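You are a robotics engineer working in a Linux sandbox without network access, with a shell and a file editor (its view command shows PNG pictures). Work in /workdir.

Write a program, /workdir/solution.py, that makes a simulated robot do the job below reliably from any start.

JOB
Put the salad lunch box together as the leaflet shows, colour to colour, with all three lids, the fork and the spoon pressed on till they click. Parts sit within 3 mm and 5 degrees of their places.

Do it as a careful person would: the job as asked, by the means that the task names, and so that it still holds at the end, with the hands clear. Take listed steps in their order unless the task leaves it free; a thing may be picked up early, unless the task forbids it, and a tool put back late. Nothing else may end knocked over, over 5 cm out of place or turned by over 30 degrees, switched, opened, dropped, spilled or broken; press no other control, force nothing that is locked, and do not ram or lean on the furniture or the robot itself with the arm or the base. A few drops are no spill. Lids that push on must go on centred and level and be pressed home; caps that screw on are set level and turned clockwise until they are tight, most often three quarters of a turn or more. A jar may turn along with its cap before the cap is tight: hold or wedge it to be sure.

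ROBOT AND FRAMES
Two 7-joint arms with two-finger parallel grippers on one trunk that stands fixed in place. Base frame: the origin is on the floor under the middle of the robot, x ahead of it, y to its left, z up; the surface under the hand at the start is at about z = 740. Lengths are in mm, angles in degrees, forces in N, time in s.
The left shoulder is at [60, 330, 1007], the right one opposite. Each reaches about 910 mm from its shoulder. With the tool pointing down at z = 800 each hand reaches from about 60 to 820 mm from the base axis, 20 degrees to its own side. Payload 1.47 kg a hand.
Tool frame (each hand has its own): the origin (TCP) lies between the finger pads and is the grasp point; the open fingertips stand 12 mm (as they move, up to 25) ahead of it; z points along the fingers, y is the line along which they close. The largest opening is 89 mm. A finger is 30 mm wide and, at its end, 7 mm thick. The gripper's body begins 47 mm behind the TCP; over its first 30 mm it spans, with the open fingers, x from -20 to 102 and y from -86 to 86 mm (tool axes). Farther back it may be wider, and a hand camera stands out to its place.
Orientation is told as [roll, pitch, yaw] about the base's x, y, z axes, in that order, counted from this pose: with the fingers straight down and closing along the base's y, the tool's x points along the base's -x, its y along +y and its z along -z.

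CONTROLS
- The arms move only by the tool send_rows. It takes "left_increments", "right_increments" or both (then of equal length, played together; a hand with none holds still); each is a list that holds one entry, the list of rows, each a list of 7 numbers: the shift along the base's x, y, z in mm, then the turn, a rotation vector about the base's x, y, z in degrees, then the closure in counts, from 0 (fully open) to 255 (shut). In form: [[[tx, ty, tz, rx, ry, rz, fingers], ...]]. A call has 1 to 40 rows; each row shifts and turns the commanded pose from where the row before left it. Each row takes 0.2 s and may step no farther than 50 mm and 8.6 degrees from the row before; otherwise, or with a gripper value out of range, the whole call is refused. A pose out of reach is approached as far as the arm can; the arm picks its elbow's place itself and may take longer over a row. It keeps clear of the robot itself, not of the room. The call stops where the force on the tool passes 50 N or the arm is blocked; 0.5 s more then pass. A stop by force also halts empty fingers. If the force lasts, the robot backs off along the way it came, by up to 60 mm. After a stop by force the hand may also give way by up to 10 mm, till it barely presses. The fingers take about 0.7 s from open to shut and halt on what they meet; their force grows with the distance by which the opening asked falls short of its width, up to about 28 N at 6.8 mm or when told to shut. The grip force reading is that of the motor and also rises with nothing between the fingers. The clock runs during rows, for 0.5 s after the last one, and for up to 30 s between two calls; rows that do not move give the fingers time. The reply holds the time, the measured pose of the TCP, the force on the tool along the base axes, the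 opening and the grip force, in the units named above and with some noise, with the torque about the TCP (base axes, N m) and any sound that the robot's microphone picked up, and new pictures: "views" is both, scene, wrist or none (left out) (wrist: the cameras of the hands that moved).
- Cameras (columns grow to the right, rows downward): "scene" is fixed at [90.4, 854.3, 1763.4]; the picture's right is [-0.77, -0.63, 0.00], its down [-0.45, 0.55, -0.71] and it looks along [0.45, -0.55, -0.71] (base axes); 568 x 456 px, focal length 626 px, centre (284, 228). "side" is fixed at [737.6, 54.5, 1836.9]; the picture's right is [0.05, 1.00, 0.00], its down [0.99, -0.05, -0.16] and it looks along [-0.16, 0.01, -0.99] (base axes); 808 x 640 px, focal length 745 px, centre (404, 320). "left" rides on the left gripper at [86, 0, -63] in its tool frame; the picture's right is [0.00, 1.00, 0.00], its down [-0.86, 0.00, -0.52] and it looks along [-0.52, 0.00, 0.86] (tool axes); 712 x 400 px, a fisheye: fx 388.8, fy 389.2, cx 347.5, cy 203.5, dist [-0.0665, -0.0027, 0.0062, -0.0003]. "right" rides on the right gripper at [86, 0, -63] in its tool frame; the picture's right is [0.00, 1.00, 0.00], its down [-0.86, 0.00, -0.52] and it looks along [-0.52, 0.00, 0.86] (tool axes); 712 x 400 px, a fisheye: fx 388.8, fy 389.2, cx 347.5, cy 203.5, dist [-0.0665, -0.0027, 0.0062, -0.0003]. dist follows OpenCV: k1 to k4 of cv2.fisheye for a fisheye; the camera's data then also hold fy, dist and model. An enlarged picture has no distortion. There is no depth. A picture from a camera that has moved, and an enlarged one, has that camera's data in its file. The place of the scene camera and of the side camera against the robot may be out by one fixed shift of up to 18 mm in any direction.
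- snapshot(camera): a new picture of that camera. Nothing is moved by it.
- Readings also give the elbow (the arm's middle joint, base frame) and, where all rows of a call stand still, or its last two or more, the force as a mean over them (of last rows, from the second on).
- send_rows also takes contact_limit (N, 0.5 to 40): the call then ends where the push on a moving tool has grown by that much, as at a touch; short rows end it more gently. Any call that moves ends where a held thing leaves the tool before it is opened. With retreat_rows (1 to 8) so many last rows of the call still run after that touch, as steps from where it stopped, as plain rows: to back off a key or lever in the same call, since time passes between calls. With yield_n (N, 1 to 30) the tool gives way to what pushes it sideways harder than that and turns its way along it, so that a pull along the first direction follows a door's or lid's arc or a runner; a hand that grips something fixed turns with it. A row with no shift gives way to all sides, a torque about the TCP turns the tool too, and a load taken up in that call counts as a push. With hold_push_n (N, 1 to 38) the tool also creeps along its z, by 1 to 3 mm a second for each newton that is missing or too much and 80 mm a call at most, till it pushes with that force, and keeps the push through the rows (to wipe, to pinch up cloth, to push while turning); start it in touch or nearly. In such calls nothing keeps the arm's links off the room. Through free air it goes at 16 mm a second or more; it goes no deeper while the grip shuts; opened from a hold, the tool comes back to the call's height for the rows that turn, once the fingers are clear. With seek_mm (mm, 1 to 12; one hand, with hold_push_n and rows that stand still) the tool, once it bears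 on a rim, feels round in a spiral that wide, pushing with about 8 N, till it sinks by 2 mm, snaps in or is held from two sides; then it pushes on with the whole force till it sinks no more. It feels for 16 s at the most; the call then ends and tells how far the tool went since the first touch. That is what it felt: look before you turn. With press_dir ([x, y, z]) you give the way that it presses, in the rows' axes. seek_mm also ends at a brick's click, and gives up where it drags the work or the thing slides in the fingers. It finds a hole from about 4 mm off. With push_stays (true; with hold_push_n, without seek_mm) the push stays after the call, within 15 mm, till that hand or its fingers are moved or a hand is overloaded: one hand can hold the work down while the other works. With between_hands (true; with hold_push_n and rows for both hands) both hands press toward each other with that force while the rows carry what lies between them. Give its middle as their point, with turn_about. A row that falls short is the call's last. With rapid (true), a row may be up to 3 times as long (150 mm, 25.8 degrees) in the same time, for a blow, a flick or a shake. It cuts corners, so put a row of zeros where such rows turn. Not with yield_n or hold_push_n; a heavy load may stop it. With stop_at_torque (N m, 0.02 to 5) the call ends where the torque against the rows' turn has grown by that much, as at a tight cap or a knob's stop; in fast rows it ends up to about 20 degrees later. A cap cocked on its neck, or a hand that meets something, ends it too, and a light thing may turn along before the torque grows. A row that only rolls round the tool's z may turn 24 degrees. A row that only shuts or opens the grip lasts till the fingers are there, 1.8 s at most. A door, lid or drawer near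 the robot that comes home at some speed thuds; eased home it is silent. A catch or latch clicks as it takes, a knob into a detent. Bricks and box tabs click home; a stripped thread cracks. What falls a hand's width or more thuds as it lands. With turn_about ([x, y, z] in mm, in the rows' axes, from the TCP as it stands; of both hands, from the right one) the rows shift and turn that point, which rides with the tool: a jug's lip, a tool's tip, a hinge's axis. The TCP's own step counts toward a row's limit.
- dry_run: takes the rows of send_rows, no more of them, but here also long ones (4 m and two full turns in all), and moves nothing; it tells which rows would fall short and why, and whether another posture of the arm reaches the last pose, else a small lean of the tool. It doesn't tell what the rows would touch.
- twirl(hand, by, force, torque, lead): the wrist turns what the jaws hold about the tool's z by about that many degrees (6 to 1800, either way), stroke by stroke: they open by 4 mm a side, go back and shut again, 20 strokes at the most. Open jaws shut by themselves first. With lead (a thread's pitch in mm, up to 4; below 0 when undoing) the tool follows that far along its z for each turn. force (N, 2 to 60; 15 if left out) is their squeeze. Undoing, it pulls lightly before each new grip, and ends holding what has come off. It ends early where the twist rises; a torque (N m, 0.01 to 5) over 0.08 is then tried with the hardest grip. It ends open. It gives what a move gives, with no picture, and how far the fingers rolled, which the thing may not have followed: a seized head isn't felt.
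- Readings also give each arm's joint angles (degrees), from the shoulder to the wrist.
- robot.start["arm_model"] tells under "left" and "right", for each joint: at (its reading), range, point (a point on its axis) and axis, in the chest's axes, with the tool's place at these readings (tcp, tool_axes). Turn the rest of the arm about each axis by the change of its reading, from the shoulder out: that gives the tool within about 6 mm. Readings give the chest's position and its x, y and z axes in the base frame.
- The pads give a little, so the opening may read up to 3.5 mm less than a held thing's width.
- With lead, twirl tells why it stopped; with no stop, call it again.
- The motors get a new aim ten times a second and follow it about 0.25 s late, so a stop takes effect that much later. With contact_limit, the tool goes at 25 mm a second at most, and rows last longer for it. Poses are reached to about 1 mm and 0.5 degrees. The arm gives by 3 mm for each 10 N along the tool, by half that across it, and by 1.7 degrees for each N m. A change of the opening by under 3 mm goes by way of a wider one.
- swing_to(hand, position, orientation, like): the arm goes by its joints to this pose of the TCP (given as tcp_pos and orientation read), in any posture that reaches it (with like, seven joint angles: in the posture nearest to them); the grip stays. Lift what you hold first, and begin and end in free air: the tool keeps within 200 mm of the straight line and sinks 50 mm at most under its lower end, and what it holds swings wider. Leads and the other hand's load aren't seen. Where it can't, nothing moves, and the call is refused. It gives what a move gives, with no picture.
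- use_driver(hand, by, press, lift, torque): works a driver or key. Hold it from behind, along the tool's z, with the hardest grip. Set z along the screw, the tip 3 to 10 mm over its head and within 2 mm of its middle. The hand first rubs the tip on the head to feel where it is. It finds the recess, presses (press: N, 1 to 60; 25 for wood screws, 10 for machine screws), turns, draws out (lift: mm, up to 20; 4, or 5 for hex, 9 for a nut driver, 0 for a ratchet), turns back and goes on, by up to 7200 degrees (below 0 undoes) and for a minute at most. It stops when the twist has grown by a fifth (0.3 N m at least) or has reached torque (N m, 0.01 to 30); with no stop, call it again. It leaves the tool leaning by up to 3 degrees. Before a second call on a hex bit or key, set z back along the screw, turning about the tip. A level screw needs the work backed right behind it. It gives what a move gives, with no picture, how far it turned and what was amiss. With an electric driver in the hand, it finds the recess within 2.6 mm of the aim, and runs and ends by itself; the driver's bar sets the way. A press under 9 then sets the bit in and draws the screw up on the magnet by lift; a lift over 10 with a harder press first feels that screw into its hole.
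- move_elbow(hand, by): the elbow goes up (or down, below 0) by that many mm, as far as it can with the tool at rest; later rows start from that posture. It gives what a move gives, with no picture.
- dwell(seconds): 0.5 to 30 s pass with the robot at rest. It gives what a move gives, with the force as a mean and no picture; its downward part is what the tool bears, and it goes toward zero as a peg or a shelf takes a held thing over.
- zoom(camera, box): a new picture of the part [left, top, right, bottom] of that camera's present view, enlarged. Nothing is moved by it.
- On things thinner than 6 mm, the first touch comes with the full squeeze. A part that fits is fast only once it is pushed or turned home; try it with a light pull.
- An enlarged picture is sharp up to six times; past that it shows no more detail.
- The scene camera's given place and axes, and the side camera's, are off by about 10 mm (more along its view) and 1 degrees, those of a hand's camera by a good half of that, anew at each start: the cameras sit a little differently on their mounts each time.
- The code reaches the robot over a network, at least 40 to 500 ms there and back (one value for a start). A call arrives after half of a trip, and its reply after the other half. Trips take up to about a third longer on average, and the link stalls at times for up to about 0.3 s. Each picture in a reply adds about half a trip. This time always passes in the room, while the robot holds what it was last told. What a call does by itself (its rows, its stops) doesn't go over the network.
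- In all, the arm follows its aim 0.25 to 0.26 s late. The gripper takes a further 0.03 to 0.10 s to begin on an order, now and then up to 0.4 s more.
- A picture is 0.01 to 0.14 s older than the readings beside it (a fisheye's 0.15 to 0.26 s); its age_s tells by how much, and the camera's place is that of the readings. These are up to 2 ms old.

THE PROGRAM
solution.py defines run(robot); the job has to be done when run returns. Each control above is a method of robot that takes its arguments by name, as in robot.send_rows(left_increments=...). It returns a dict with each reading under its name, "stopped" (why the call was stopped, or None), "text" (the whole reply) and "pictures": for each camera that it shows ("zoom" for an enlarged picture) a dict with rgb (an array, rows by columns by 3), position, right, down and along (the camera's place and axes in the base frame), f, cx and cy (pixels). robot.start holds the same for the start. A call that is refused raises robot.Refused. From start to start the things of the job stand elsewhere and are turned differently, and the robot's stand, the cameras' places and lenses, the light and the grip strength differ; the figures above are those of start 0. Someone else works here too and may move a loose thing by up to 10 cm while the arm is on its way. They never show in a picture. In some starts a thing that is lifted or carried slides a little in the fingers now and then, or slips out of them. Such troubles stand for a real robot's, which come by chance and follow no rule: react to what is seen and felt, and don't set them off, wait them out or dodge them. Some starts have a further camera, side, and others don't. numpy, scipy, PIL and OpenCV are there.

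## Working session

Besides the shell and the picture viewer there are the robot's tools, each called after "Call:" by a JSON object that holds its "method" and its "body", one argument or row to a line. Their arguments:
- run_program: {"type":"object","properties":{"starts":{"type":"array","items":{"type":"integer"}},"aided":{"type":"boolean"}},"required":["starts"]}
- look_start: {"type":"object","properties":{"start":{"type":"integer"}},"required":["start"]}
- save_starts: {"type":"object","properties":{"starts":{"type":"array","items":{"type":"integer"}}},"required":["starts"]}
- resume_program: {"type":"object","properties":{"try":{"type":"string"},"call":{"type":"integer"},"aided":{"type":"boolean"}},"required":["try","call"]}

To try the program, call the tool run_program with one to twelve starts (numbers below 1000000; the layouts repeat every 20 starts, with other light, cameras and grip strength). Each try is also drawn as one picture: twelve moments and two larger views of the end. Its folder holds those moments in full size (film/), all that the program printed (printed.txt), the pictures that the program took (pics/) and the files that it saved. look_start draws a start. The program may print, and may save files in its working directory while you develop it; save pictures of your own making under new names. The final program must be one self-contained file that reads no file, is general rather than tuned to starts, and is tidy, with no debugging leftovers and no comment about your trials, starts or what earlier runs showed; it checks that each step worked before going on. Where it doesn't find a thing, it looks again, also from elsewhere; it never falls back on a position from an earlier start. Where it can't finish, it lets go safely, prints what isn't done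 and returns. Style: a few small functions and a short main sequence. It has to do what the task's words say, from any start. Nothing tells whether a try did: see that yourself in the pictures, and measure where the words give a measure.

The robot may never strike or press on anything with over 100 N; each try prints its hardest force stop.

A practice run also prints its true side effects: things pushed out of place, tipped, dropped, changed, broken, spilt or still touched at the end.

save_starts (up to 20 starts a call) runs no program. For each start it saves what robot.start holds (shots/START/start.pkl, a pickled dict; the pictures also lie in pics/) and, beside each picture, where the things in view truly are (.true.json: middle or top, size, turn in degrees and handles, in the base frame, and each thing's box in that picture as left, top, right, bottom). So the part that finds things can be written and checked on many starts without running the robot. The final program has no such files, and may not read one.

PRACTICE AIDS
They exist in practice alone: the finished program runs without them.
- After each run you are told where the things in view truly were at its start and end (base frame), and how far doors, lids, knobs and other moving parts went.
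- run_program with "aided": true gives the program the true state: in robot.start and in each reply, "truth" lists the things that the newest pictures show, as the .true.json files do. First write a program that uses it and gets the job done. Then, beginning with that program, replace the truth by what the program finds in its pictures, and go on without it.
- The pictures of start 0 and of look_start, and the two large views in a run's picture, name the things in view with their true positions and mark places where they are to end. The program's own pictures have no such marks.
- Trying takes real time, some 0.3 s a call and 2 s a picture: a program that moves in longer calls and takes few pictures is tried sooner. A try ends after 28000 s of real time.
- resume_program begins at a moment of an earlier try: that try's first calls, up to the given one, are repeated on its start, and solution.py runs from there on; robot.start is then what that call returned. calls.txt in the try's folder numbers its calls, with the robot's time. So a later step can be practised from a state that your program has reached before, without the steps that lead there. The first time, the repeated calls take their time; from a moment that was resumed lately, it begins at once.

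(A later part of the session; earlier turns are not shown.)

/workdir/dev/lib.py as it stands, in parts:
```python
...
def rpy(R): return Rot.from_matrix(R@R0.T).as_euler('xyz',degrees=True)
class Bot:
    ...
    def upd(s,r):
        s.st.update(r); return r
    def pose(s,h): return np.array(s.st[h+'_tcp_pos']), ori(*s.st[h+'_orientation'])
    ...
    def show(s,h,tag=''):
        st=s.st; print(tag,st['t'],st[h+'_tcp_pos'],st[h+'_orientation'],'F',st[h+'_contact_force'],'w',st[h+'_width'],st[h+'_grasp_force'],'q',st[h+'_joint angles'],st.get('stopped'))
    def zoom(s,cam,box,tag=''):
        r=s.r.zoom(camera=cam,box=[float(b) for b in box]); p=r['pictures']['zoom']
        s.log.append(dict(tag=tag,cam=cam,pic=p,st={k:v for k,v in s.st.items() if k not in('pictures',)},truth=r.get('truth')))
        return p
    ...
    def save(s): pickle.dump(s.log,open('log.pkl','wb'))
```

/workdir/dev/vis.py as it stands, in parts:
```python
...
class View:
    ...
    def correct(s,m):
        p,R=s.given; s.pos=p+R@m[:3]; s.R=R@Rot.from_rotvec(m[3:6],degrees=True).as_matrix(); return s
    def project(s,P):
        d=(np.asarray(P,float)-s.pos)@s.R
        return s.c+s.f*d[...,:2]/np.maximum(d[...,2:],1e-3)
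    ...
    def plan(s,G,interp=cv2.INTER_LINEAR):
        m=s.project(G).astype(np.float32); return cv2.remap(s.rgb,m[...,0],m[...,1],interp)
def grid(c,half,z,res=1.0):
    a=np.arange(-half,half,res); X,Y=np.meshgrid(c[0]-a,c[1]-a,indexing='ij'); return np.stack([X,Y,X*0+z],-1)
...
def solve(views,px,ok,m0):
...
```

Call:
{"method": "run_program", "body": {
  "starts": [17,6,19]
}}

```text
start 17: the program ran to its end; ended at 102 s after 71 calls; force stops 0; side effects: none; picture: runs/005_start17/film.png
truly, at the start (base frame, mm): freezer pack middle [702.0, 282.0, 761.0], turned 0.0 degrees; freezer pack middle [608.0, 535.0, 761.0], turned -68.0 degrees; drain grid middle [464.0, 402.0, 765.0], turned 168.0 degrees; long divider middle [679.0, -49.0, 778.0], turned -90.0 degrees; short divider middle [667.0, 477.0, 778.0], turned 0.0 degrees; dressing pot middle [597.0, 367.0, 774.0], turned -170.0 degrees; crouton pot middle [532.0, 191.0, 774.0], turned -14.0 degrees; dressing lid middle [396.0, 154.0, 747.0], turned 59.0 degrees; crouton lid middle [543.0, -40.0, 759.0], turned 1.0 degrees; lunch box lid middle [645.0, -279.0, 767.0], turned 2.0 degrees; lunch fork middle [479.0, 149.0, 764.0], turned -90.0 degrees; lunch spoon middle [479.0, -30.0, 764.0], turned -90.0 degrees; lunch board middle [617.0, 112.0, 759.0], turned -90.0 degrees; lunch tub middle [677.0, 112.0, 785.0], turned -90.0 degrees
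truly, at the end (base frame, mm): freezer pack middle [702.0, 282.0, 761.0], turned 0.0 degrees; freezer pack middle [608.0, 535.0, 761.0], turned -68.0 degrees; drain grid middle [464.0, 402.0, 765.0], turned 168.0 degrees; long divider middle [679.0, -49.0, 778.0], turned -90.0 degrees; short divider middle [667.0, 477.0, 778.0], turned 0.0 degrees; dressing pot middle [597.0, 367.0, 774.0], turned -170.0 degrees; crouton pot middle [532.0, 191.0, 774.0], turned -14.0 degrees; dressing lid middle [396.0, 154.0, 747.0], turned 59.0 degrees; crouton lid middle [543.0, -40.0, 759.0], turned 1.0 degrees; lunch box lid middle [645.0, -279.0, 767.0], turned 2.0 degrees; lunch fork middle [479.0, 149.0, 764.0], turned -90.0 degrees; lunch spoon middle [479.0, -30.0, 764.0], turned -90.0 degrees; lunch board middle [617.0, 112.0, 759.0], turned -90.0 degrees; lunch tub middle [677.0, 112.0, 785.0], turned -90.0 degrees; lunch leaflet middle [905.0, 94.0, 873.0], turned -89.0 degrees
43.3, -38.0, -56.7, 172.5, -46.5, -4.8, -38.9] None
[ 427.6 -243.1  926.5] 3.034384250640869
  dwell 76.6 [427.2, -243.6, 926.1] [32.5, 36.5, -99.5] F [-0.5, 0.4, -0.6] w 89.0 0.0 q [43.2, -38.0, -56.6, 172.5, -46.4, -4.8, -38.8] None
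  dwell 77.9 [427.2, -243.6, 926.1] [32.5, 36.5, -99.5] F [-0.4, -0.2, -0.5] w 89.0 0.0 q [43.2, -38.0, -56.6, 172.5, -46.4, -4.8, -38.8] None
  dwell 79.2 [427.2, -243.6, 926.1] [32.5, 36.5, -99.5] F [0.6, -0.8, 0.3] w 89.0 0.1 q [43.2, -38.0, -56.6, 172.5, -46.4, -4.8, -38.8] None
moved 82.9 [548.2, -355.3, 978.7] [32.2, 48.9, -24.2] F [-0.8, 1.0, -0.2] w 89.0 0.1 q [113.2, -78.5, -86.1, 78.7, -22.9, 104.2, -117.2] None
[ 548.6 -356.5  980. ] 3.1344239711761475
  dwell 84.2 [548.5, -356.1, 978.9] [32.0, 48.8, -24.5] F [-0.2, -0.6, 0.2] w 89.0 0.0 q [113.2, -78.4, -86.1, 78.6, -22.9, 104.2, -117.2] None
  dwell 85.6 [548.5, -356.1, 978.9] [32.0, 48.8, -24.5] F [-0.1, -1.1, -0.6] w 89.0 0.0 q [113.2, -78.4, -86.1, 78.6, -22.9, 104.2, -117.2] None
  dwell 86.9 [548.5, -356.1, 978.9] [32.0, 48.8, -24.5] F [-0.1, 0.1, -0.4] w 89.0 0.1 q [113.2, -78.4, -86.1, 78.6, -22.9, 104.2, -117.2] None
moved 90.8 [526.8, -215.9, 930.4] [15.2, 49.1, 48.3] F [-0.9, 0.4, -1.0] w 89.0 0.0 q [175.2, -80.3, -80.9, 40.5, -76.8, 153.1, -175.6] None
[ 512.  -109.6  894.1] 2.8131330013275146
  dwell 92.2 [526.6, -216.0, 930.3] [15.1, 49.1, 48.2] F [-1.2, -0.3, -0.4] w 89.0 0.0 q [175.2, -80.3, -81.0, 40.6, -76.7, 153.1, -175.5] None
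  dwell 93.5 [526.6, -216.0, 930.3] [15.1, 49.1, 48.2] F [-0.3, 0.7, 0.5] w 89.0 0.1 q [175.2, -80.3, -81.0, 40.6, -76.7, 153.1, -175.5] None
  dwell 94.8 [526.6, -216.0, 930.3] [15.1, 49.1, 48.2] F [-0.2, -0.3, 0.0] w 89.0 0.0 q [175.2, -80.3, -81.0, 40.6, -76.7, 153.1, -175.5] None
moved 96.4 [525.6, -216.3, 930.6] [15.1, 49.1, 49.2] F [-0.2, -0.8, -0.9] w 89.0 0.1 q [175.2, -82.5, -74.8, 41.7, -82.2, 155.5, -175.0] None
[ 543.  -219.5  969.2] 1.0569519996643066
  dwell 97.7 [525.4, -216.2, 930.5] [15.1, 49.1, 49.3] F [-0.1, -0.6, 0.7] w 89.0 0.0 q [175.3, -82.5, -74.9, 41.7, -82.2, 155.5, -175.1] None
  dwell 99.1 [525.4, -216.2, 930.4] [15.1, 49.1, 49.3] F [0.3, 0.1, 0.0] w 89.0 0.1 q [175.3, -82.5, -74.9, 41.7, -82.2, 155.5, -175.1] None
  dwell 100.4 [525.4, -216.2, 930.4] [15.1, 49.1, 49.3] F [0.2, 0.1, -0.3] w 89.0 0.1 q [175.3, -82.5, -74.9, 41.7, -82.2, 155.5, -175.1] None
park 102.0 [524.8, -217.3, 931.3] [15.8, 48.9, 50.8] F [0.3, -0.1, -0.3] w 89.0 0.0 q [174.7, -82.6, -74.7, 42.9, -82.0, 155.6, -175.7] None

start 6: the program ran to its end; ended at 80 s after 71 calls; force stops 0; side effects: none; picture: runs/005_start6/film.png
truly, at the start (base frame, mm): freezer pack middle [752.0, 282.0, 761.0], turned 0.0 degrees; freezer pack middle [752.0, 364.0, 761.0], turned 0.0 degrees; drain grid middle [592.0, 479.0, 765.0], turned 69.0 degrees; long divider middle [729.0, -53.0, 778.0], turned -90.0 degrees; short divider middle [717.0, 477.0, 778.0], turned 0.0 degrees; dressing pot middle [484.0, 293.0, 768.0], turned 68.0 degrees; crouton pot middle [444.0, 193.0, 762.0], turned 7.0 degrees; dressing lid middle [592.0, 97.0, 759.0], turned -90.0 degrees; crouton lid middle [592.0, 12.0, 759.0], turned -90.0 degrees; lunch box lid middle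 [707.0, -224.0, 767.0], turned 68.0 degrees; lunch fork middle [529.0, 149.0, 764.0], turned -90.0 degrees; lunch spoon middle [529.0, -31.0, 764.0], turned -90.0 degrees; lunch board middle [667.0, 112.0, 759.0], turned -90.0 degrees; lunch tub middle [727.0, 112.0, 785.0], turned -90.0 degrees
truly, at the end (base frame, mm): freezer pack middle [752.0, 282.0, 761.0], turned 0.0 degrees; freezer pack middle [752.0, 364.0, 761.0], turned 0.0 degrees; drain grid middle [592.0, 479.0, 765.0], turned 69.0 degrees; long divider middle [729.0, -53.0, 778.0], turned -90.0 degrees; short divider middle [717.0, 477.0, 778.0], turned 0.0 degrees; dressing pot middle [484.0, 293.0, 768.0], turned 68.0 degrees; crouton pot middle [444.0, 193.0, 762.0], turned 7.0 degrees; dressing lid middle [592.0, 97.0, 759.0], turned -90.0 degrees; crouton lid middle [592.0, 12.0, 759.0], turned -90.0 degrees; lunch box lid middle [707.0, -224.0, 767.0], turned 68.0 degrees; lunch fork middle [529.0, 149.0, 764.0], turned -90.0 degrees; lunch spoon middle [529.0, -31.0, 764.0], turned -90.0 degrees; lunch board middle [667.0, 112.0, 759.0], turned -90.0 degrees; lunch tub middle [727.0, 112.0, 785.0], turned -90.0 degrees; lunch leaflet middle [949.0, 129.0, 873.0], turned -90.0 degrees
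 0.0 q [42.5, -37.4, -55.8, 172.5, -48.2, -5.0, -37.2] None
[ 427.6 -243.1  926.5] 1.8711450099945068
  dwell 60.9 [426.4, -241.7, 925.8] [32.7, 36.0, -99.3] F [0.2, 0.0, -0.3] w 88.9 0.0 q [42.5, -37.5, -55.7, 172.4, -48.1, -4.9, -37.0] None
  dwell 61.9 [426.4, -241.7, 925.7] [32.7, 36.0, -99.3] F [0.5, -0.2, -0.1] w 88.9 0.1 q [42.5, -37.5, -55.7, 172.4, -48.1, -4.9, -37.0] None
  dwell 63.0 [426.3, -241.6, 925.7] [32.7, 36.0, -99.3] F [0.1, -0.4, -0.6] w 88.9 0.0 q [42.5, -37.5, -55.7, 172.4, -48.1, -4.9, -37.0] None
moved 65.8 [549.5, -355.6, 979.5] [32.8, 48.9, -24.3] F [0.6, -1.3, -1.2] w 88.9 0.1 q [113.0, -78.9, -85.8, 78.8, -22.9, 103.7, -116.9] None
[ 548.6 -356.5  980. ] 2.8962042331695557
  dwell 66.9 [549.8, -354.2, 979.6] [32.3, 48.8, -24.6] F [0.1, 0.1, 0.7] w 88.9 0.0 q [113.2, -78.7, -85.8, 78.8, -23.0, 103.8, -116.8] None
  dwell 67.9 [549.8, -354.2, 979.6] [32.3, 48.8, -24.5] F [0.1, 0.2, 0.8] w 88.9 0.0 q [113.2, -78.7, -85.8, 78.8, -23.0, 103.8, -116.8] None
  dwell 69.0 [549.8, -354.2, 979.6] [32.3, 48.8, -24.5] F [-0.4, -1.1, -0.3] w 88.9 0.1 q [113.2, -78.7, -85.8, 78.8, -23.0, 103.8, -116.8] None
moved 72.2 [526.0, -217.6, 931.2] [14.5, 49.4, 47.3] F [-0.2, 0.2, 0.1] w 88.9 0.2 q [175.0, -79.9, -81.8, 40.6, -75.9, 153.0, -175.0] None
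[ 512.  -109.6  894.1] 2.7317652702331543
  dwell 73.2 [526.0, -218.0, 931.5] [14.5, 49.4, 47.2] F [0.7, -0.3, 1.7] w 88.9 0.2 q [175.0, -79.8, -81.9, 40.6, -75.9, 153.0, -175.0] None
  dwell 74.3 [526.0, -218.0, 931.5] [14.5, 49.4, 47.3] F [-0.3, -0.3, 0.3] w 88.9 0.1 q [175.0, -79.8, -81.9, 40.6, -75.9, 153.0, -175.0] None
  dwell 75.3 [526.0, -218.0, 931.5] [14.5, 49.4, 47.3] F [0.0, -0.2, -0.1] w 88.9 0.0 q [175.0, -79.8, -81.9, 40.6, -75.9, 153.0, -175.0] None
moved 76.2 [525.9, -218.0, 931.6] [15.5, 49.1, 49.0] F [-0.2, 0.4, -0.1] w 88.9 0.0 q [175.4, -82.2, -75.2, 40.8, -82.0, 155.5, -175.4] None
[ 543.  -219.5  969.2] 1.0113451480865479
  dwell 77.2 [525.9, -218.0, 931.6] [15.5, 49.1, 49.0] F [-0.4, -0.7, 0.0] w 88.9 0.1 q [175.4, -82.2, -75.3, 40.8, -82.0, 155.5, -175.4] None
  dwell 78.3 [525.9, -218.0, 931.5] [15.5, 49.1, 49.0] F [0.1, -0.6, 0.1] w 88.9 0.1 q [175.4, -82.2, -75.3, 40.8, -82.0, 155.5, -175.4] None
  dwell 79.3 [525.9, -218.0, 931.5] [15.5, 49.1, 49.0] F [-0.6, -0.2, 0.7] w 88.9 0.0 q [175.4, -82.2, -75.3, 40.8, -82.0, 155.5, -175.4] None
park 80.2 [525.9, -218.0, 931.5] [15.5, 49.1, 49.0] F [-1.6, 0.3, 0.0] w 88.9 0.1 q [175.4, -82.2, -75.3, 40.8, -82.0, 155.5, -175.4] None

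start 19: the program ran to its end; ended at 107 s after 71 calls; force stops 0; side effects: none; picture: runs/005_start19/film.png
truly, at the start (base frame, mm): freezer pack middle [634.0, 215.0, 761.0], turned -179.0 degrees; freezer pack middle [671.0, 299.0, 761.0], turned -161.0 degrees; drain grid middle [477.0, 395.0, 765.0], turned 70.0 degrees; long divider middle [679.0, -100.0, 778.0], turned -90.0 degrees; short divider middle [667.0, 427.0, 778.0], turned 0.0 degrees; dressing pot middle [401.0, 206.0, 761.0], turned -84.0 degrees; crouton pot middle [540.0, 77.0, 774.0], turned -32.0 degrees; dressing lid middle [401.0, 133.0, 747.0], turned 162.0 degrees; crouton lid middle [406.0, -81.0, 747.0], turned -67.0 degrees; lunch box lid middle [598.0, -326.0, 767.0], turned 162.0 degrees; lunch fork middle [479.0, 99.0, 764.0], turned -90.0 degrees; lunch spoon middle [479.0, -81.0, 764.0], turned -90.0 degrees; lunch board middle [617.0, 62.0, 759.0], turned -90.0 degrees; lunch tub middle [677.0, 62.0, 785.0], turned -90.0 degrees
truly, at the end (base frame, mm): freezer pack middle [634.0, 215.0, 761.0], turned -179.0 degrees; freezer pack middle [671.0, 299.0, 761.0], turned -161.0 degrees; drain grid middle [477.0, 395.0, 765.0], turned 70.0 degrees; long divider middle [679.0, -100.0, 778.0], turned -90.0 degrees; short divider middle [667.0, 427.0, 778.0], turned 0.0 degrees; dressing pot middle [401.0, 206.0, 761.0], turned -84.0 degrees; crouton pot middle [540.0, 77.0, 774.0], turned -32.0 degrees; dressing lid middle [401.0, 133.0, 747.0], turned 162.0 degrees; crouton lid middle [406.0, -81.0, 747.0], turned -67.0 degrees; lunch box lid middle [598.0, -326.0, 767.0], turned 162.0 degrees; lunch fork middle [479.0, 99.0, 764.0], turned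 -90.0 degrees; lunch spoon middle [479.0, -81.0, 764.0], turned -90.0 degrees; lunch board middle [617.0, 62.0, 759.0], turned -90.0 degrees; lunch tub middle [677.0, 62.0, 785.0], turned -90.0 degrees; lunch leaflet middle [916.0, 90.0, 873.0], turned -90.0 degrees
[43.1, -38.0, -56.1, 172.3, -47.2, -4.2, -38.3] None
[ 427.6 -243.1  926.5] 3.211200475692749
  dwell 80.3 [427.0, -241.8, 925.7] [32.6, 35.8, -99.1] F [-0.6, 0.1, -0.5] w 88.8 0.1 q [43.1, -37.8, -55.9, 172.2, -47.1, -4.4, -38.1] None
  dwell 81.7 [426.9, -241.8, 925.7] [32.6, 35.8, -99.1] F [0.6, 0.5, 0.3] w 88.8 0.1 q [43.1, -37.8, -55.9, 172.2, -47.1, -4.4, -38.1] None
  dwell 83.0 [426.9, -241.8, 925.7] [32.6, 35.8, -99.1] F [1.2, -0.2, 0.7] w 88.8 0.0 q [43.1, -37.8, -55.9, 172.2, -47.1, -4.4, -38.1] None
moved 86.7 [551.0, -356.6, 980.3] [32.0, 49.2, -24.7] F [0.5, -0.2, -0.1] w 88.8 0.0 q [113.7, -78.2, -86.4, 77.7, -22.5, 104.5, -117.0] None
[ 548.6 -356.5  980. ] 2.1049978733062744
  dwell 88.0 [550.3, -356.1, 980.5] [31.6, 49.1, -25.1] F [0.8, -0.2, -1.0] w 88.8 0.1 q [113.7, -78.1, -86.4, 77.9, -22.6, 104.4, -116.8] None
  dwell 89.4 [550.3, -356.1, 980.5] [31.6, 49.1, -25.1] F [0.7, -0.1, 0.1] w 88.8 0.0 q [113.7, -78.1, -86.4, 77.9, -22.6, 104.4, -116.8] None
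  dwell 90.8 [550.3, -356.1, 980.5] [31.6, 49.1, -25.1] F [-1.2, -0.1, -0.8] w 88.8 0.1 q [113.7, -78.1, -86.4, 77.9, -22.6, 104.4, -116.8] None
moved 94.8 [528.3, -220.7, 933.3] [15.3, 49.1, 44.6] F [-0.7, 0.2, -0.4] w 88.8 0.0 q [175.0, -76.9, -89.9, 37.9, -67.9, 150.1, -175.0] None
[ 512.  -109.6  894.1] 3.857677459716797
  dwell 96.2 [528.3, -220.9, 933.3] [15.3, 49.1, 44.5] F [-0.4, -0.1, 0.4] w 88.8 0.0 q [174.9, -76.9, -90.0, 37.9, -67.9, 150.1, -175.0] None
  dwell 97.6 [528.3, -220.9, 933.3] [15.3, 49.1, 44.5] F [-0.2, -0.4, 0.4] w 88.8 0.1 q [174.9, -76.9, -90.0, 37.9, -67.9, 150.1, -175.0] None
  dwell 98.9 [528.3, -220.9, 933.3] [15.3, 49.1, 44.5] F [-0.2, -0.1, -0.2] w 88.8 0.1 q [174.9, -76.9, -90.0, 37.9, -67.9, 150.1, -175.0] None
moved 100.7 [528.2, -220.9, 934.4] [16.6, 48.3, 47.9] F [-0.1, -0.3, -1.3] w 88.8 0.1 q [175.3, -82.5, -72.9, 39.1, -83.2, 155.8, -175.0] None
[ 543.  -219.5  969.2] 1.2213454246520996
  dwell 102.0 [528.2, -220.9, 934.4] [16.5, 48.3, 47.9] F [0.5, -0.8, 0.5] w 88.8 0.0 q [175.4, -82.4, -73.1, 39.0, -83.2, 155.9, -175.0] None
  dwell 103.4 [528.2, -220.9, 934.4] [16.5, 48.3, 47.9] F [-0.2, -0.3, 0.3] w 88.8 0.0 q [175.4, -82.4, -73.1, 39.0, -83.2, 155.9, -175.0] None
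  dwell 104.7 [528.2, -220.9, 934.4] [16.5, 48.3, 47.9] F [-0.4, 0.7, 0.5] w 88.8 0.0 q [175.4, -82.4, -73.1, 39.0, -83.2, 155.9, -175.0] None
park 106.4 [528.2, -220.9, 934.4] [16.5, 48.3, 47.9] F [0.2, 0.1, -0.6] w 88.8 0.0 q [175.4, -82.4, -73.1, 39.0, -83.2, 155.9, -175.0] None
```

```bash
cd /workdir; ls runs; d=$(ls -d runs/*17 | tail -1); cat $d/printed.txt | sed 's/F \[.*\] w/w/' | cut -c1-160 | head -50
```

```text
002_start17
003_start17
004_start17
005_start17
005_start19
005_start6
swing 4.0 [521.5, 280.4, 1070.5] [-0.2, 32.2, -179.9] w 88.8 0.0 q [27.6, -26.5, -17.9, 136.3, -21.1, 38.7, 22.4] None
4.02505898475647
swing 8.1 [521.4, -279.9, 1070.7] [0.0, 32.5, 180.0] w 89.0 0.1 q [26.1, -26.5, -16.6, 136.7, -20.1, 37.9, 21.6] None
3.9873194694519043
moved 10.1 [478.2, 219.9, 1051.3] [0.1, 31.6, -179.7] w 88.8 0.1 q [27.5, -30.5, -8.4, 142.4, -22.6, 39.6, 33.2] None
[ 478.9  220.  1051.6] 1.2527391910552979
  dwell 11.4 [478.4, 219.9, 1051.3] [0.1, 31.5, -179.8] w 88.8 0.0 q [27.6, -30.5, -8.5, 142.4, -22.4, 39.7, 33.0] None
  dwell 12.8 [478.4, 219.9, 1051.3] [0.1, 31.5, -179.8] w 88.8 0.1 q [27.6, -30.5, -8.5, 142.4, -22.4, 39.7, 33.0] None
  dwell 14.1 [478.4, 219.9, 1051.3] [0.1, 31.5, -179.8] w 88.8 0.0 q [27.6, -30.5, -8.5, 142.4, -22.4, 39.7, 33.0] None
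moved 17.6 [426.6, 242.1, 926.9] [-32.6, 36.0, 99.1] w 88.8 0.1 q [43.2, -38.3, -56.5, 172.1, -48.5, -4.0, -37.1] None
[427.6 243.1 926.5] 2.2403972148895264
  dwell 18.9 [426.9, 242.2, 927.1] [-32.5, 36.0, 99.2] w 88.8 0.0 q [43.2, -38.2, -56.4, 172.1, -48.4, -3.9, -37.0] None
  dwell 20.2 [426.9, 242.2, 927.1] [-32.5, 36.0, 99.2] w 88.8 0.1 q [43.2, -38.2, -56.4, 172.1, -48.4, -3.9, -37.0] None
  dwell 21.6 [426.9, 242.2, 927.1] [-32.5, 36.0, 99.2] w 88.8 0.0 q [43.2, -38.2, -56.4, 172.1, -48.4, -3.9, -37.0] None
moved 25.1 [549.2, 358.1, 979.2] [-32.6, 48.9, 24.4] w 88.8 0.0 q [113.0, -78.8, -85.9, 78.5, -22.9, 104.1, -117.1] None
[548.6 356.5 980. ] 2.305046796798706
  dwell 26.4 [550.0, 358.0, 979.0] [-32.3, 48.9, 24.7] w 88.8 0.1 q [113.2, -78.7, -86.0, 78.3, -23.0, 104.2, -117.0] None
  dwell 27.8 [550.0, 358.0, 979.0] [-32.3, 48.9, 24.7] w 88.8 0.1 q [113.2, -78.7, -86.0, 78.3, -23.0, 104.2, -117.0] None
  dwell 29.1 [550.0, 358.0, 979.0] [-32.3, 48.9, 24.7] w 88.8 0.1 q [113.2, -78.7, -86.0, 78.3, -23.0, 104.2, -117.0] None
moved 33.1 [526.7, 216.2, 930.7] [-14.8, 49.2, -47.9] w 88.8 0.1 q [175.1, -79.9, -81.8, 40.6, -76.1, 152.8, -175.4] None
[512.  109.6 894.1] 3.9330596923828125
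  dwell 34.4 [526.7, 216.4, 930.7] [-14.8, 49.1, -47.7] w 88.8 0.0 q [175.0, -79.9, -81.8, 40.7, -75.9, 152.8, -175.3] None
  dwell 35.8 [526.7, 216.4, 930.7] [-14.8, 49.1, -47.7] w 88.8 0.1 q [175.0, -79.9, -81.8, 40.7, -75.9, 152.8, -175.3] None
  dwell 37.1 [526.7, 216.4, 930.7] [-14.8, 49.1, -47.7] w 88.8 0.0 q [175.0, -79.9, -81.8, 40.7, -75.9, 152.8, -175.3] None
moved 38.7 [526.6, 216.3, 930.9] [-14.8, 49.1, -48.7] w 88.8 0.0 q [175.4, -82.2, -75.4, 41.3, -82.1, 155.3, -175.3] None
[543.  219.5 969.2] 1.4240622520446777
  dwell 40.0 [526.6, 216.3, 930.7] [-14.7, 49.1, -48.7] w 88.8 0.0 q [175.4, -82.2, -75.5, 41.2, -82.1, 155.3, -175.3] None
  dwell 41.3 [526.6, 216.3, 930.7] [-14.7, 49.1, -48.7] w 88.8 0.1 q [175.4, -82.2, -75.5, 41.2, -82.1, 155.3, -175.3] None
  dwell 42.7 [526.6, 216.3, 930.7] [-14.7, 49.1, -48.7] w 88.8 0.2 q [175.4, -82.2, -75.5, 41.2, -82.1, 155.3, -175.3] None
[0.3, 0, 0] 44.6 [526.6, 216.2, 930.7] [-14.7, 49.1, -48.7] w 88.8 0.0 q [175.4, -82.2, -75.5, 41.2, -82.1, 155.3, -175.3] None
[0.3, 0, 0] 46.1 [526.5, 216.3, 930.7] [-15.0, 48.6, -49.0] w 88.8 0.1 q [174.9, -82.4, -75.1, 42.0, -81.7, 155.0, -174.9] None
[0.3, 0, 0] 47.5 [526.5, 216.3, 930.8] [-15.0, 48.6, -48.9] w 88.8 0.0 q [174.9, -82.3, -75.1, 42.0, -81.7, 155.0, -174.9] None
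[-0.3, 0, 0] 49.0 [526.5, 216.3, 930.7] [-15.0, 48.6, -48.9] w 88.8 0.1 q [174.9, -82.4, -75.1, 42.0, -81.7, 155.0, -174.9] None
[-0.3, 0, 0] 50.4 [526.5, 216.3, 930.8] [-15.0, 48.6, -48.9] w 88.8 0.1 q [174.9, -82.3, -75.1, 42.0, -81.7, 155.0, -174.9] None
[0, 0.3, 0] 51.8 [526.5, 216.3, 930.8] [-15.0, 48.6, -48.9] w 88.8 0.0 q [174.9, -82.3, -75.1, 42.0, -81.7, 155.0, -174.9] None
[0, 0.3, 0] 53.2 [526.5, 216.3, 930.8] [-15.0, 48.6, -48.9] w 88.8 0.0 q [174.9, -82.3, -75.1, 42.0, -81.7, 155.0, -174.9] None
[0, -0.6, 0] 54.7 [526.5, 216.3, 930.8] [-15.0, 48.6, -48.9] w 88.8 0.0 q [174.9, -82.3, -75.1, 42.0, -81.7, 155.0, -174.9] None
[0, 0, -1] 56.1 [526.4, 216.6, 929.8] [-15.0, 48.6, -48.9] w 88.8 0.0 q [174.8, -82.5, -75.1, 42.2, -81.7, 155.0, -174.8] None
[0, 0, -5] 57.5 [527.1, 216.9, 924.5] [-15.0, 48.6, -49.0] w 88.8 0.1 q [174.5, -83.0, -75.2, 42.6, -81.8, 154.5, -174.7] None
[0, 0, -5] 59.0 [527.2, 216.7, 919.7] [-15.0, 48.6, -48.9] w 88.8 0.0 q [174.1, -83.5, -75.2, 43.4, -81.6, 154.1, -174.3] None
[0, 0, 5] 60.4 [527.2, 216.2, 924.7] [-15.0, 48.6, -48.9] w 88.8 0.0 q [174.6, -82.9, -75.4, 42.5, -81.7, 154.4, -174.8] None
[1, 0, 0] 61.9 [527.2, 216.2, 924.7] [-15.0, 48.6, -48.9] w 88.8 0.1 q [174.6, -82.9, -75.4, 42.5, -81.7, 154.5, -174.8] None
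[-1, 0, 0] 63.3 [527.2, 216.2, 924.7] [-15.0, 48.6, -48.9] w 88.8 0.1 q [174.6, -82.9, -75.4, 42.5, -81.7, 154.5, -174.8] None
[0, 1, 0] 64.7 [527.0, 217.2, 924.5] [-15.0, 48.6, -49.0] w 88.8 0.0 q [174.3, -83.0, -75.3, 43.0, -81.5, 154.5, -174.5] None
1.2629902362823486
park 65.8 [523.9, 222.0, 927.7] [-15.0, 48.6, -52.3] w 88.8 0.0 q [172.3, -83.1, -75.1, 47.6, -81.3, 155.1, -175.5] None
moved 67.7 [478.1, -220.3, 1052.4] [0.1, 31.1, 180.0] w 89.0 0.1 q [26.2, -30.2, -7.2, 142.0, -21.1, 40.2, 31.9] None
[ 478.9 -220.  1051.6] 1.1143405437469482
  dwell 69.0 [478.5, -220.2, 1052.5] [0.1, 31.0, 180.0] w 89.0 0.2 q [26.3, -30.2, -7.4, 141.9, -21.0, 40.2, 31.7] None
  dwell 70.4 [478.4, -220.2, 1052.5] [0.1, 31.0, 180.0] w 89.0 0.0 q [26.3, -30.2, -7.4, 141.9, -21.0, 40.2, 31.7] None
```

```bash
cd /workdir; cat >> dev/lib.py <<'E'
DOWN=np.diag([1.,-1,-1])
def split(R):
    z=R[:,2]; ax=np.cross([0,0,-1.],z); n=np.linalg.norm(ax)
    v=ax/max(n,1e-9)*np.degrees(np.arctan2(n,-z[2]))
    x=Rot.from_rotvec(-v,degrees=True).apply(R[:,0])
    return np.array([v[0],v[1],np.degrees(np.arctan2(x[1],x[0]))])
def join(a): return (Rot.from_rotvec([a[0],a[1],0],degrees=True)*Rot.from_euler('z',a[2],degrees=True)).as_matrix()@DOWN
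def move(s,h,p=None,R=None,g=None,step=40,rs=7,hold=0,**k):
    p0,Ra=s.pose(h)
    if g is not None: s.grip[h]=g
    d=np.zeros(3) if p is None else np.array(p,float)-p0
    a0=split(Ra); a1=a0 if R is None else split(R)
    n=int(max(1,np.ceil(np.linalg.norm(d)/step),np.ceil(np.linalg.norm(a1-a0)/rs)))
    Rs=[join(a0+(a1-a0)*i/n) for i in range(n+1)]
    rows=[[*(d/n),*Rot.from_matrix(Rs[i+1]@Rs[i].T).as_rotvec(degrees=True),s.grip[h]] for i in range(n)]+[[0]*6+[s.grip[h]]]*hold
    for i in range(0,len(rows),40): r=s.rows(h,rows[i:i+40],**k)
    return r
Bot.move=move
def B(s): return [347.5-s/2,max(0,200-s/2),347.5+s/2,min(400,200+s/2)]
def campose(eye,at,head):
    a=np.array(at,float)-eye; a/=np.linalg.norm(a)
    up=np.array([np.cos(np.radians(head)),np.sin(np.radians(head)),0])
    r=np.cross(a,up); r/=np.linalg.norm(r); d=np.cross(a,r)
    C=np.array([r,d,a]).T; M=np.array([[0,1,0],[-.8565,0,-.5162],[-.5162,0,.8565]]).T
    R=C@M.T; return np.array(eye)-R@[86,0,-63],R
def quiet(): sys.stdout=open('out.txt','w',buffering=1)
E
cat > solution.py <<'E'
import sys; sys.path.insert(0,'/workdir/dev')
from lib import *
def run(robot):
    b=Bot(robot); quiet()
    for h,s in (('left',1),('right',-1)):
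        p,R=campose([560,s*280,1170],[570,s*280,750],0)
        b.upd(robot.swing_to(hand=h,position=p.tolist(),orientation=rpy(R).tolist(),like=[0,0,0,110,0,40,0])); b.show(h,'swing')
    for h,s in (('left',1),('right',-1)):
        b.zoom(h,B(480),'survey')
        for eye,at,head in (([540,220,1150],[530,220,750],0),([480,260,1040],[560,220,750],-60),([540,270,1080],[520,190,750],-120),([560,180,1000],[520,250,750],80),([680,200,1040],[500,220,750],20)):
            f=np.array([1,s,1]); p,R=campose(eye*f,at*f,head*s)
            b.move(h,p,R,hold=3); b.show(h,'moved'); print(p.round(1))
            b.zoom(h,B(400),'cal')
        if h=='left':
            b.move(h,[700,80,930],join([0,-20,0]),hold=3); b.show(h)
            p0=b.pose(h)[0]; c=np.zeros(3)
            for d in [[.4,0,0]]*7+[[-.4,0,0]]*7+[[0,.4,0]]*6+[[0,-.4,0]]*6+[[0,0,-1]]*3+[[0,0,-5]]*3+[[0,0,10],[0,0,-10]]*2+[[.5,0,10],[0,0,-10],[.5,0,10],[0,0,-10],[0,.5,10],[0,0,-10],[0,.5,10],[0,0,-10]]:
                c+=d; b.rows(h,[[*d,0,0,0,0]]); print(c.round(1),(b.pose(h)[0]-p0).round(1),(b.pose(h)[0]-p0-c).round(1),b.st['left_orientation'])
        p,R=campose([450,s*400,1170],[450,s*400,750],0); b.move(h,p,R); b.show(h,'park')
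    b.save()
E
```

```text
(no output)
```

Call:
{"method": "run_program", "body": {
  "starts": [17]
}}

```text
start 17: the program ran to its end; ended at 109 s after 71 calls; force stops 0; side effects: none; picture: runs/006_start17/film.png
truly, at the start (base frame, mm): freezer pack middle [702.0, 282.0, 761.0], turned 0.0 degrees; freezer pack middle [608.0, 535.0, 761.0], turned -68.0 degrees; drain grid middle [464.0, 402.0, 765.0], turned 168.0 degrees; long divider middle [679.0, -49.0, 778.0], turned -90.0 degrees; short divider middle [667.0, 477.0, 778.0], turned 0.0 degrees; dressing pot middle [597.0, 367.0, 774.0], turned -170.0 degrees; crouton pot middle [532.0, 191.0, 774.0], turned -14.0 degrees; dressing lid middle [396.0, 154.0, 747.0], turned 59.0 degrees; crouton lid middle [543.0, -40.0, 759.0], turned 1.0 degrees; lunch box lid middle [645.0, -279.0, 767.0], turned 2.0 degrees; lunch fork middle [479.0, 149.0, 764.0], turned -90.0 degrees; lunch spoon middle [479.0, -30.0, 764.0], turned -90.0 degrees; lunch board middle [617.0, 112.0, 759.0], turned -90.0 degrees; lunch tub middle [677.0, 112.0, 785.0], turned -90.0 degrees
truly, at the end (base frame, mm): freezer pack middle [702.0, 282.0, 761.0], turned 0.0 degrees; freezer pack middle [608.0, 535.0, 761.0], turned -68.0 degrees; drain grid middle [464.0, 402.0, 765.0], turned 168.0 degrees; long divider middle [679.0, -49.0, 778.0], turned -90.0 degrees; short divider middle [667.0, 477.0, 778.0], turned 0.0 degrees; dressing pot middle [597.0, 367.0, 774.0], turned -170.0 degrees; crouton pot middle [532.0, 191.0, 774.0], turned -14.0 degrees; dressing lid middle [396.0, 154.0, 747.0], turned 59.0 degrees; crouton lid middle [543.0, -40.0, 759.0], turned 1.0 degrees; lunch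 box lid middle [645.0, -279.0, 767.0], turned 2.0 degrees; lunch fork middle [479.0, 149.0, 764.0], turned -90.0 degrees; lunch spoon middle [479.0, -30.0, 764.0], turned -90.0 degrees
```

```bash
cd /workdir; d=$(ls -d runs/*17 | tail -1); echo $d; cat $d/out.txt | sed 's/F \[.*\] w/w/' | cut -c1-160 | head -58
```

```text
runs/006_start17
swing 4.0 [520.8, 280.3, 1070.1] [0.0, 32.4, -179.8] w 88.8 0.0 q [27.3, -26.7, -17.7, 136.7, -21.0, 38.3, 22.4] None
swing 8.1 [520.9, -280.6, 1070.8] [0.0, 32.2, -179.9] w 89.0 0.0 q [26.7, -26.6, -17.2, 136.5, -20.1, 38.4, 21.4] None
moved 10.5 [495.8, 220.2, 1053.7] [0.1, 29.8, -179.9] w 88.8 0.0 q [28.4, -26.3, -10.1, 138.2, -20.7, 40.8, 30.7] None
[ 496.4  220.  1052.7]
moved 14.7 [487.9, 281.7, 935.8] [-13.7, 44.4, 110.3] w 88.8 0.0 q [64.0, -47.1, -73.9, 154.9, -15.3, 16.9, -63.9] None
[487.5 282.4 936. ]
moved 18.8 [554.7, 283.0, 974.4] [-5.7, 44.5, 55.9] w 88.8 0.0 q [115.3, -59.9, -95.9, 90.6, -15.2, 88.3, -101.9] None
[554.8 281.2 975. ]
moved 27.0 [536.1, 167.7, 897.2] [-15.9, 43.6, -111.3] w 88.8 0.1 q [174.1, -46.3, -121.2, 89.5, -62.5, 109.5, 136.5] None
[536.2 167.2 896.9]
moved 31.0 [595.7, 188.7, 975.8] [-15.7, 2.7, -160.8] w 88.8 0.0 q [151.3, -48.7, -100.5, 81.8, -56.3, 101.0, 67.0] None
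[596.  188.5 975.4]
 33.9 [701.5, 80.8, 928.9] [0.1, 19.6, -179.8] w 88.8 0.0 q [157.9, -59.7, -103.2, 80.5, -74.1, 72.2, 56.7] None
[0.4 0.  0. ] [0. 0. 0.] [-0.4  0.   0. ] [0.1, 19.6, -179.8]
[0.8 0.  0. ] [0. 0. 0.] [-0.8  0.   0. ] [0.1, 19.6, -179.8]
[1.2 0.  0. ] [ 0.6  0.  -0.2] [-0.6  0.  -0.2] [0.1, 19.6, -179.8]
[1.6 0.  0. ] [0.6 0.  0.2] [-1.   0.   0.2] [0.1, 19.6, -179.8]
[2. 0. 0.] [1.9 0.  0.3] [-0.1  0.   0.3] [0.1, 19.6, -179.7]
[2.4 0.  0. ] [ 1.7 -0.2  0.7] [-0.7 -0.2  0.7] [0.1, 19.6, -179.8]
[2.8 0.  0. ] [ 1.7 -0.1  0.6] [-1.1 -0.1  0.6] [0.1, 19.6, -179.8]
[2.4 0.  0. ] [ 1.7 -0.1  0.6] [-0.7 -0.1  0.6] [0.1, 19.6, -179.8]
[2. 0. 0.] [ 1.8 -0.1  0.6] [-0.2 -0.1  0.6] [0.1, 19.6, -179.8]
[1.6 0.  0. ] [ 1.8 -0.1  0.7] [ 0.2 -0.1  0.7] [0.1, 19.6, -179.8]
[1.2 0.  0. ] [ 0.6 -0.6  0.6] [-0.6 -0.6  0.6] [0.1, 19.6, -179.8]
[0.8 0.  0. ] [ 0.7 -0.5  0.5] [-0.1 -0.5  0.5] [0.1, 19.6, -179.8]
[0.4 0.  0. ] [ 0.7 -0.6  0.5] [ 0.3 -0.6  0.5] [0.1, 19.6, -179.8]
[0. 0. 0.] [-0.2 -1.   0.8] [-0.2 -1.   0.8] [0.1, 19.6, -179.8]
[0.  0.4 0. ] [-0.7  0.3  0.7] [-0.7 -0.1  0.7] [0.1, 19.6, -179.8]
[0.  0.8 0. ] [-0.6  0.4  0.6] [-0.6 -0.4  0.6] [0.1, 19.6, -179.8]
[0.  1.2 0. ] [-0.6  0.4  0.6] [-0.6 -0.8  0.6] [0.1, 19.6, -179.8]
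[0.  1.6 0. ] [-0.6  1.   1.1] [-0.6 -0.6  1.1] [0.1, 19.6, -179.8]
[0. 2. 0.] [0.1 1.3 0.8] [ 0.1 -0.7  0.8] [0.1, 19.6, -179.8]
[0.  2.4 0. ] [-0.3  1.6  0.8] [-0.3 -0.8  0.8] [0.1, 19.6, -179.8]
[0. 2. 0.] [-0.2  1.7  0.5] [-0.2 -0.3  0.5] [0.1, 19.6, -179.8]
[0.  1.6 0. ] [-0.7  0.8  0.5] [-0.7 -0.8  0.5] [0.1, 19.6, -179.7]
[0.  1.2 0. ] [-0.1  0.3  0.4] [-0.1 -0.9  0.4] [0.1, 19.6, -179.8]
[0.  0.8 0. ] [0.  0.3 0.3] [-0.  -0.5  0.3] [0.1, 19.6, -179.8]
[0.  0.4 0. ] [0.  0.4 0.4] [-0.   0.   0.4] [0.1, 19.6, -179.8]
[0. 0. 0.] [-1.  -1.1  0.4] [-1.  -1.1  0.4] [0.1, 19.6, -179.8]
[ 0.  0. -1.] [-0.7 -0.9 -0.6] [-0.7 -0.9  0.4] [0.1, 19.6, -179.8]
[ 0.  0. -2.] [-0.7 -0.8 -1.6] [-0.7 -0.8  0.4] [0.1, 19.6, -179.8]
[ 0.  0. -3.] [ 0.1 -0.5 -2.8] [ 0.1 -0.5  0.2] [0.1, 19.6, -179.8]
[ 0.  0. -8.] [-0.1 -0.7 -7.9] [-0.1 -0.7  0.1] [0.1, 19.6, -179.8]
[  0.   0. -13.] [ -0.1  -0.4 -12.1] [-0.1 -0.4  0.9] [0.1, 19.6, -179.8]
[  0.   0. -18.] [  0.2  -0.7 -17.6] [ 0.2 -0.7  0.4] [0.1, 19.6, -179.8]
[ 0.  0. -8.] [-0.2 -0.4 -7.9] [-0.2 -0.4  0.1] [0.1, 19.6, -179.8]
[  0.   0. -18.] [ -0.3  -0.6 -17.8] [-0.3 -0.6  0.2] [0.1, 19.7, -179.8]
[ 0.  0. -8.] [-0.3 -0.9 -8.6] [-0.3 -0.9 -0.6] [0.1, 19.6, -179.8]
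[  0.   0. -18.] [ -0.3  -1.3 -17.6] [-0.3 -1.3  0.4] [0.1, 19.6, -179.8]
[ 0.5  0.  -8. ] [ 0.1 -0.2 -7.9] [-0.4 -0.2  0.1] [0.1, 19.6, -179.8]
[  0.5   0.  -18. ] [  0.   -0.3 -18.1] [-0.5 -0.3 -0.1] [0.1, 19.6, -179.8]
[ 1.  0. -8.] [ 0.8 -0.1 -8. ] [-0.2 -0.1  0. ] [0.1, 19.6, -179.8]
[  1.   0. -18.] [  0.4  -0.6 -17.5] [-0.6 -0.6  0.5] [0.1, 19.7, -179.8]
[ 1.   0.5 -8. ] [ 0.   0.  -7.4] [-1.  -0.5  0.6] [0.1, 19.6, -179.8]
[  1.    0.5 -18. ] [  0.3   0.  -17.3] [-0.7 -0.5  0.7] [0.1, 19.6, -179.8]
[ 1.  1. -8.] [-0.1  0.7 -8.2] [-1.1 -0.3 -0.2] [0.1, 19.6, -179.8]
[  1.   1. -18.] [  0.2   0.1 -16.5] [-0.8 -0.9  1.5] [0.1, 19.6, -179.8]
park 83.2 [409.3, 399.3, 1071.1] [-0.2, 31.3, 179.8] w 88.8 0.1 q [62.5, -82.0, -40.5, 144.9, -62.2, 83.8, 37.0] None
```

```bash
cd /workdir; cat > dev/cal.py <<'E'
import sys; sys.path.insert(0,'/workdir/dev')
from vis import *
np.set_printoptions(suppress=True,linewidth=200)
def grain(im):
    g=np.log(im.astype(np.float32).sum(-1)+20)
    return cv2.GaussianBlur(g,(0,0),1.0)-cv2.GaussianBlur(g,(0,0),3)
def wood(im):
    c=cv2.GaussianBlur(im.astype(np.float32),(0,0),1)+1; c/=c.sum(-1,keepdims=True)
    return (np.abs(c-np.median(c[im.sum(-1)>0],0)).max(-1)<0.06).astype(np.uint8)
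def calibrate(views,c,verbose=True,h=20):
    m=np.zeros(6)
    for it,reach in enumerate((26,14)):
        G=grid(c,230,746); P=[v.correct(m).plan(G) for v in views]; ims=[grain(p) for p in P]
        mask=cv2.erode(wood(P[0]),np.ones((2*h+5,2*h+5))); e=h+reach+1; mask[:e]=0; mask[-e:]=0; mask[:,:e]=0; mask[:,-e:]=0
        pts=cv2.goodFeaturesToTrack(ims[0],250,0.001,10,mask=mask,blockSize=15)[:,0].astype(int)
        px=np.zeros((len(views),len(pts),2)); ok=np.zeros(px.shape[:2],bool)
        for j,(u,v) in enumerate(pts):
            T=ims[0][v-h:v+h+1,u-h:u+h+1]
            for i,im in enumerate(ims):
                S=cv2.matchTemplate(im[v-h-reach:v+h+reach+1,u-h-reach:u+h+reach+1],T,cv2.TM_CCOEFF_NORMED)
                _,best,_,(a,b)=cv2.minMaxLoc(S)
                if best<0.8 or not(0<a<2*reach and 0<b<2*reach): continue
                pk=lambda l,c,r:0.5*(l-r)/(l-2*c+r)
                Q=G[v,u]-[b-reach+pk(*S[b-1:b+2,a]),a-reach+pk(*S[b,a-1:a+2]),0]
                px[i,j]=views[i].project(Q); ok[i,j]=True
        k=ok.sum(0)>=3; m,r,X=solve(views,px[:,k],ok[:,k],m)
        if verbose: print(it,len(pts),k.sum(),ok[:,k].sum(1),m.round(2),'med',np.median(np.linalg.norm(r,axis=1)).round(3),'z',np.median(X[X[:,2]<746,2]).round(2),np.median(X[X[:,2]>746,2]).round(2))
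    return m
if __name__=='__main__':
    L=pickle.load(open('/workdir/runs/006_start17/log.pkl','rb')); M={}
    for h,c in (('left',(520,220)),('right',(520,-220))):
        vs=[View(l['pic']) for l in L if l['tag']=='cal' and l['cam']==h]
        t=time.time(); M[h]=calibrate(vs,c); print(time.time()-t)
        for sub in ([0,1,2,3],[0,2,3,4],[0,1,3,4],[2,0,1,3,4],[4,2,0,1,3]): print(sub); calibrate([vs[i] for i in sub],c)
    pickle.dump(M,open('/workdir/dev/m17.pkl','wb'))
E
python3 dev/cal.py 2>&1 | tail -40
```

```text
0 177 126 [126  84  84  84  86] [ 0.17  1.17 -2.93  1.03 -0.5  -0.11] med 0.315 z 739.09 752.73
1 194 143 [143  89 101  86 101] [ 0.5   0.03 -4.17  0.87 -0.56 -0.11] med 0.308 z 739.56 752.34
1.105663776397705
[0, 1, 2, 3]
0 177 103 [103  84  75  70] [ 1.34  4.22 -0.57  1.45 -0.64 -0.29] med 0.245 z 737.85 749.96
1 197 104 [104  92  78  62] [ 0.36  0.28 -2.9   0.91 -0.54 -0.22] med 0.158 z 738.5 753.09
[0, 2, 3, 4]
0 177 98 [98 59 81 86] [ 0.25  1.   -3.44  1.   -0.52 -0.16] med 0.291 z 739.09 752.85
1 196 100 [100  61  81  93] [ 0.83  0.36 -3.54  0.92 -0.62 -0.1 ] med 0.227 z 739.73 752.45
[0, 1, 3, 4]
0 177 87 [87 59 79 77] [-0.72  1.36 -4.16  1.03 -0.35 -0.1 ] med 0.33 z 738.6 752.65
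1 205 96 [96 62 85 86] [ 1.09  0.09 -4.13  0.91 -0.67 -0.29] med 0.235 z 739.79 752.32
[2, 0, 1, 3, 4]
0 190 143 [143 137  60  71 101] [ 0.58 -0.27 -4.49  0.83 -0.55  0.12] med 0.393 z 739.85 751.82
1 210 148 [148 143  57  73 102] [ 0.37  0.5  -4.22  0.93 -0.56 -0.19] med 0.371 z 740.57 752.74
[4, 2, 0, 1, 3]
0 141 111 [111  75 102  48  79] [ 0.09  0.15 -4.72  0.88 -0.47  0.  ] med 0.357 z 739.81 751.97
1 166 126 [126  92 116  52  78] [ 0.15  0.34 -4.5   0.91 -0.5  -0.1 ] med 0.297 z 739.78 752.4
0 250 238 [238 149 227  87 193] [-3.86 -4.07 -0.38 -0.73 -0.41 -0.04] med 0.334 z 739.57 751.25
1 250 221 [221 133 198  81 182] [-4.13 -4.04 -0.24 -0.72 -0.34  0.02] med 0.277 z 739.94 751.57
1.2109119892120361
[0, 1, 2, 3]
0 250 186 [186 147 186  78] [-3.94 -3.76 -0.19 -0.68 -0.41 -0.15] med 0.336 z 739.67 751.15
1 250 166 [166 134 165  68] [-4.79 -2.73  0.02 -0.53 -0.24  0.03] med 0.225 z 740.79 751.07
[0, 2, 3, 4]
0 250 203 [203 194  87 191] [-3.83 -4.15 -0.58 -0.74 -0.42  0.03] med 0.299 z 739.45 751.21
1 250 191 [191 170  84 180] [-4.08 -4.09  0.   -0.73 -0.35  0.04] med 0.273 z 739.88 751.64
[0, 1, 3, 4]
0 250 158 [158 116  81 152] [-3.54 -3.59 -0.34 -0.67 -0.46  0.12] med 0.364 z 739.59 751.49
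1 250 141 [141  96  79 137] [-4.49 -4.03  0.56 -0.72 -0.28 -0.12] med 0.28 z 740.04 751.7
[2, 0, 1, 3, 4]
0 250 216 [216 216 135  74 181] [-3.83 -4.06  0.49 -0.73 -0.42 -0.04] med 0.321 z 739.28 751.47
1 250 210 [210 210 133  69 169] [-4.01 -4.01  0.01 -0.72 -0.38  0.03] med 0.286 z 739.4 751.44
[4, 2, 0, 1, 3]
0 250 190 [190 152 187  87  88] [-3.48 -3.78  0.31 -0.69 -0.47 -0.09] med 0.354 z 739.62 751.58
1 250 161 [161 118 160  59  79] [-4.24 -3.84  0.05 -0.69 -0.32 -0.02] med 0.265 z 740.1 751.59
```

```bash
cd /workdir; cat > /tmp/a.py <<'E'
import sys; sys.path.insert(0,'/workdir/dev')
from cal import *
L=pickle.load(open('/workdir/runs/006_start17/log.pkl','rb')); M=pickle.load(open('/workdir/dev/m17.pkl','rb'))
from scipy.ndimage import map_coordinates
for h,c in (('left',(520,220)),('right',(520,-220))):
    vs=[View(l['pic'],M[h]) for l in L if l['tag']=='cal' and l['cam']==h]
    f0=vs[0].f; c0=vs[0].c.copy()
    G=grid(c,230,740); on=(abs(G[...,0]-617)<165)&(abs(G[...,1]-112)<430); G[on,2]=752
    edge=cv2.dilate(on.astype(np.uint8),np.ones((31,31)))!=cv2.erode(on.astype(np.uint8),np.ones((17,17)))
    W=[(cv2.erode(wood(v.plan(G)),np.ones((21,21)))>0)&~edge for v in vs]
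    def ims():
        o=[]
        for v in vs:
            p=v.project(G); g=np.log(map_coordinates(v.rgb.sum(-1).astype(np.float32),[p[...,1],p[...,0]],order=1)+20)
            g=cv2.GaussianBlur(g,(0,0),1.2)-cv2.GaussianBlur(g,(0,0),2.5)
            o.append(g/np.sqrt(cv2.GaussianBlur(g*g,(0,0),6)+1e-6))
        return o
    def res(x,mode):
        for i,v in enumerate(vs):
            v.f=f0*(1+x[6]/100) if mode>=1 else f0
            v.c=c0+x[7:9] if mode==2 else c0
            v.correct(x[:6]+(x[9+6*(i-1):9+6*i] if mode==3 and i else 0))
        I=ims()
        return np.concatenate([(I[i]-I[j])[W[i]&W[j]][::7] for i in range(5) for j in range(i)])
    x=np.r_[M[h],np.zeros(3+24)]
    for mode,free in ((0,range(6)),(1,range(7)),(2,range(9)),(3,range(9,33))):
        free=list(free); x=x.copy()
        if mode==3: x=x1.copy()
        for it in range(5):
            r=res(x,mode); J=np.stack([(res(x+0.02*np.eye(33)[k],mode)-r)/0.02 for k in free],1)
            w=1/(1+(r/0.4)**2); x[free]-=np.linalg.solve(J.T@(J*w[:,None]),J.T@(w*r))
        if mode==1: x1=x.copy()
        print(h,mode,np.median(abs(r)).round(4),x[:9].round(3))
    print(x[9:].reshape(4,6).round(3))
E
time python3 /tmp/a.py
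```

```text
left 0 0.2348 [ 0.349  0.272 -4.217  0.898 -0.527 -0.037  0.     0.     0.   ]
left 1 0.2371 [ 0.252  0.457 -4.076  0.923 -0.505  0.015 -0.031  0.     0.   ]
left 2 0.235 [ 0.876  0.263 -3.272  0.999 -0.446  0.066 -0.247  1.572 -0.908]
left 3 0.227 [ 0.252  0.457 -4.076  0.923 -0.505  0.015 -0.031  0.     0.   ]
[[-0.363  0.57   0.082  0.113  0.084  0.   ]
 [-0.172  0.379  0.828  0.097  0.041 -0.02 ]
 [-0.675  0.525 -0.017  0.1    0.142 -0.06 ]
 [-0.101  0.204 -0.643  0.027  0.017  0.005]]
right 0 0.188 [-4.526 -3.676  0.134 -0.659 -0.26  -0.006  0.     0.     0.   ]
right 1 0.1889 [-4.785 -3.426  0.923 -0.62  -0.218 -0.022 -0.16   0.     0.   ]
right 2 0.1881 [-4.528 -3.711  0.771 -0.558 -0.17  -0.039 -0.053  0.934 -1.042]
right 3 0.1774 [-4.785 -3.426  0.923 -0.62  -0.218 -0.022 -0.16   0.     0.   ]
[[-0.123  0.165  0.467  0.041  0.031 -0.001]
 [-0.619  0.339  0.202  0.035  0.07   0.045]
 [-0.157  0.424  0.153  0.099  0.022 -0.037]
 [ 0.078  0.416 -0.486  0.063 -0.029 -0.055]]
real	1m40.708s
user	1m33.837s
sys	0m9.894s
```

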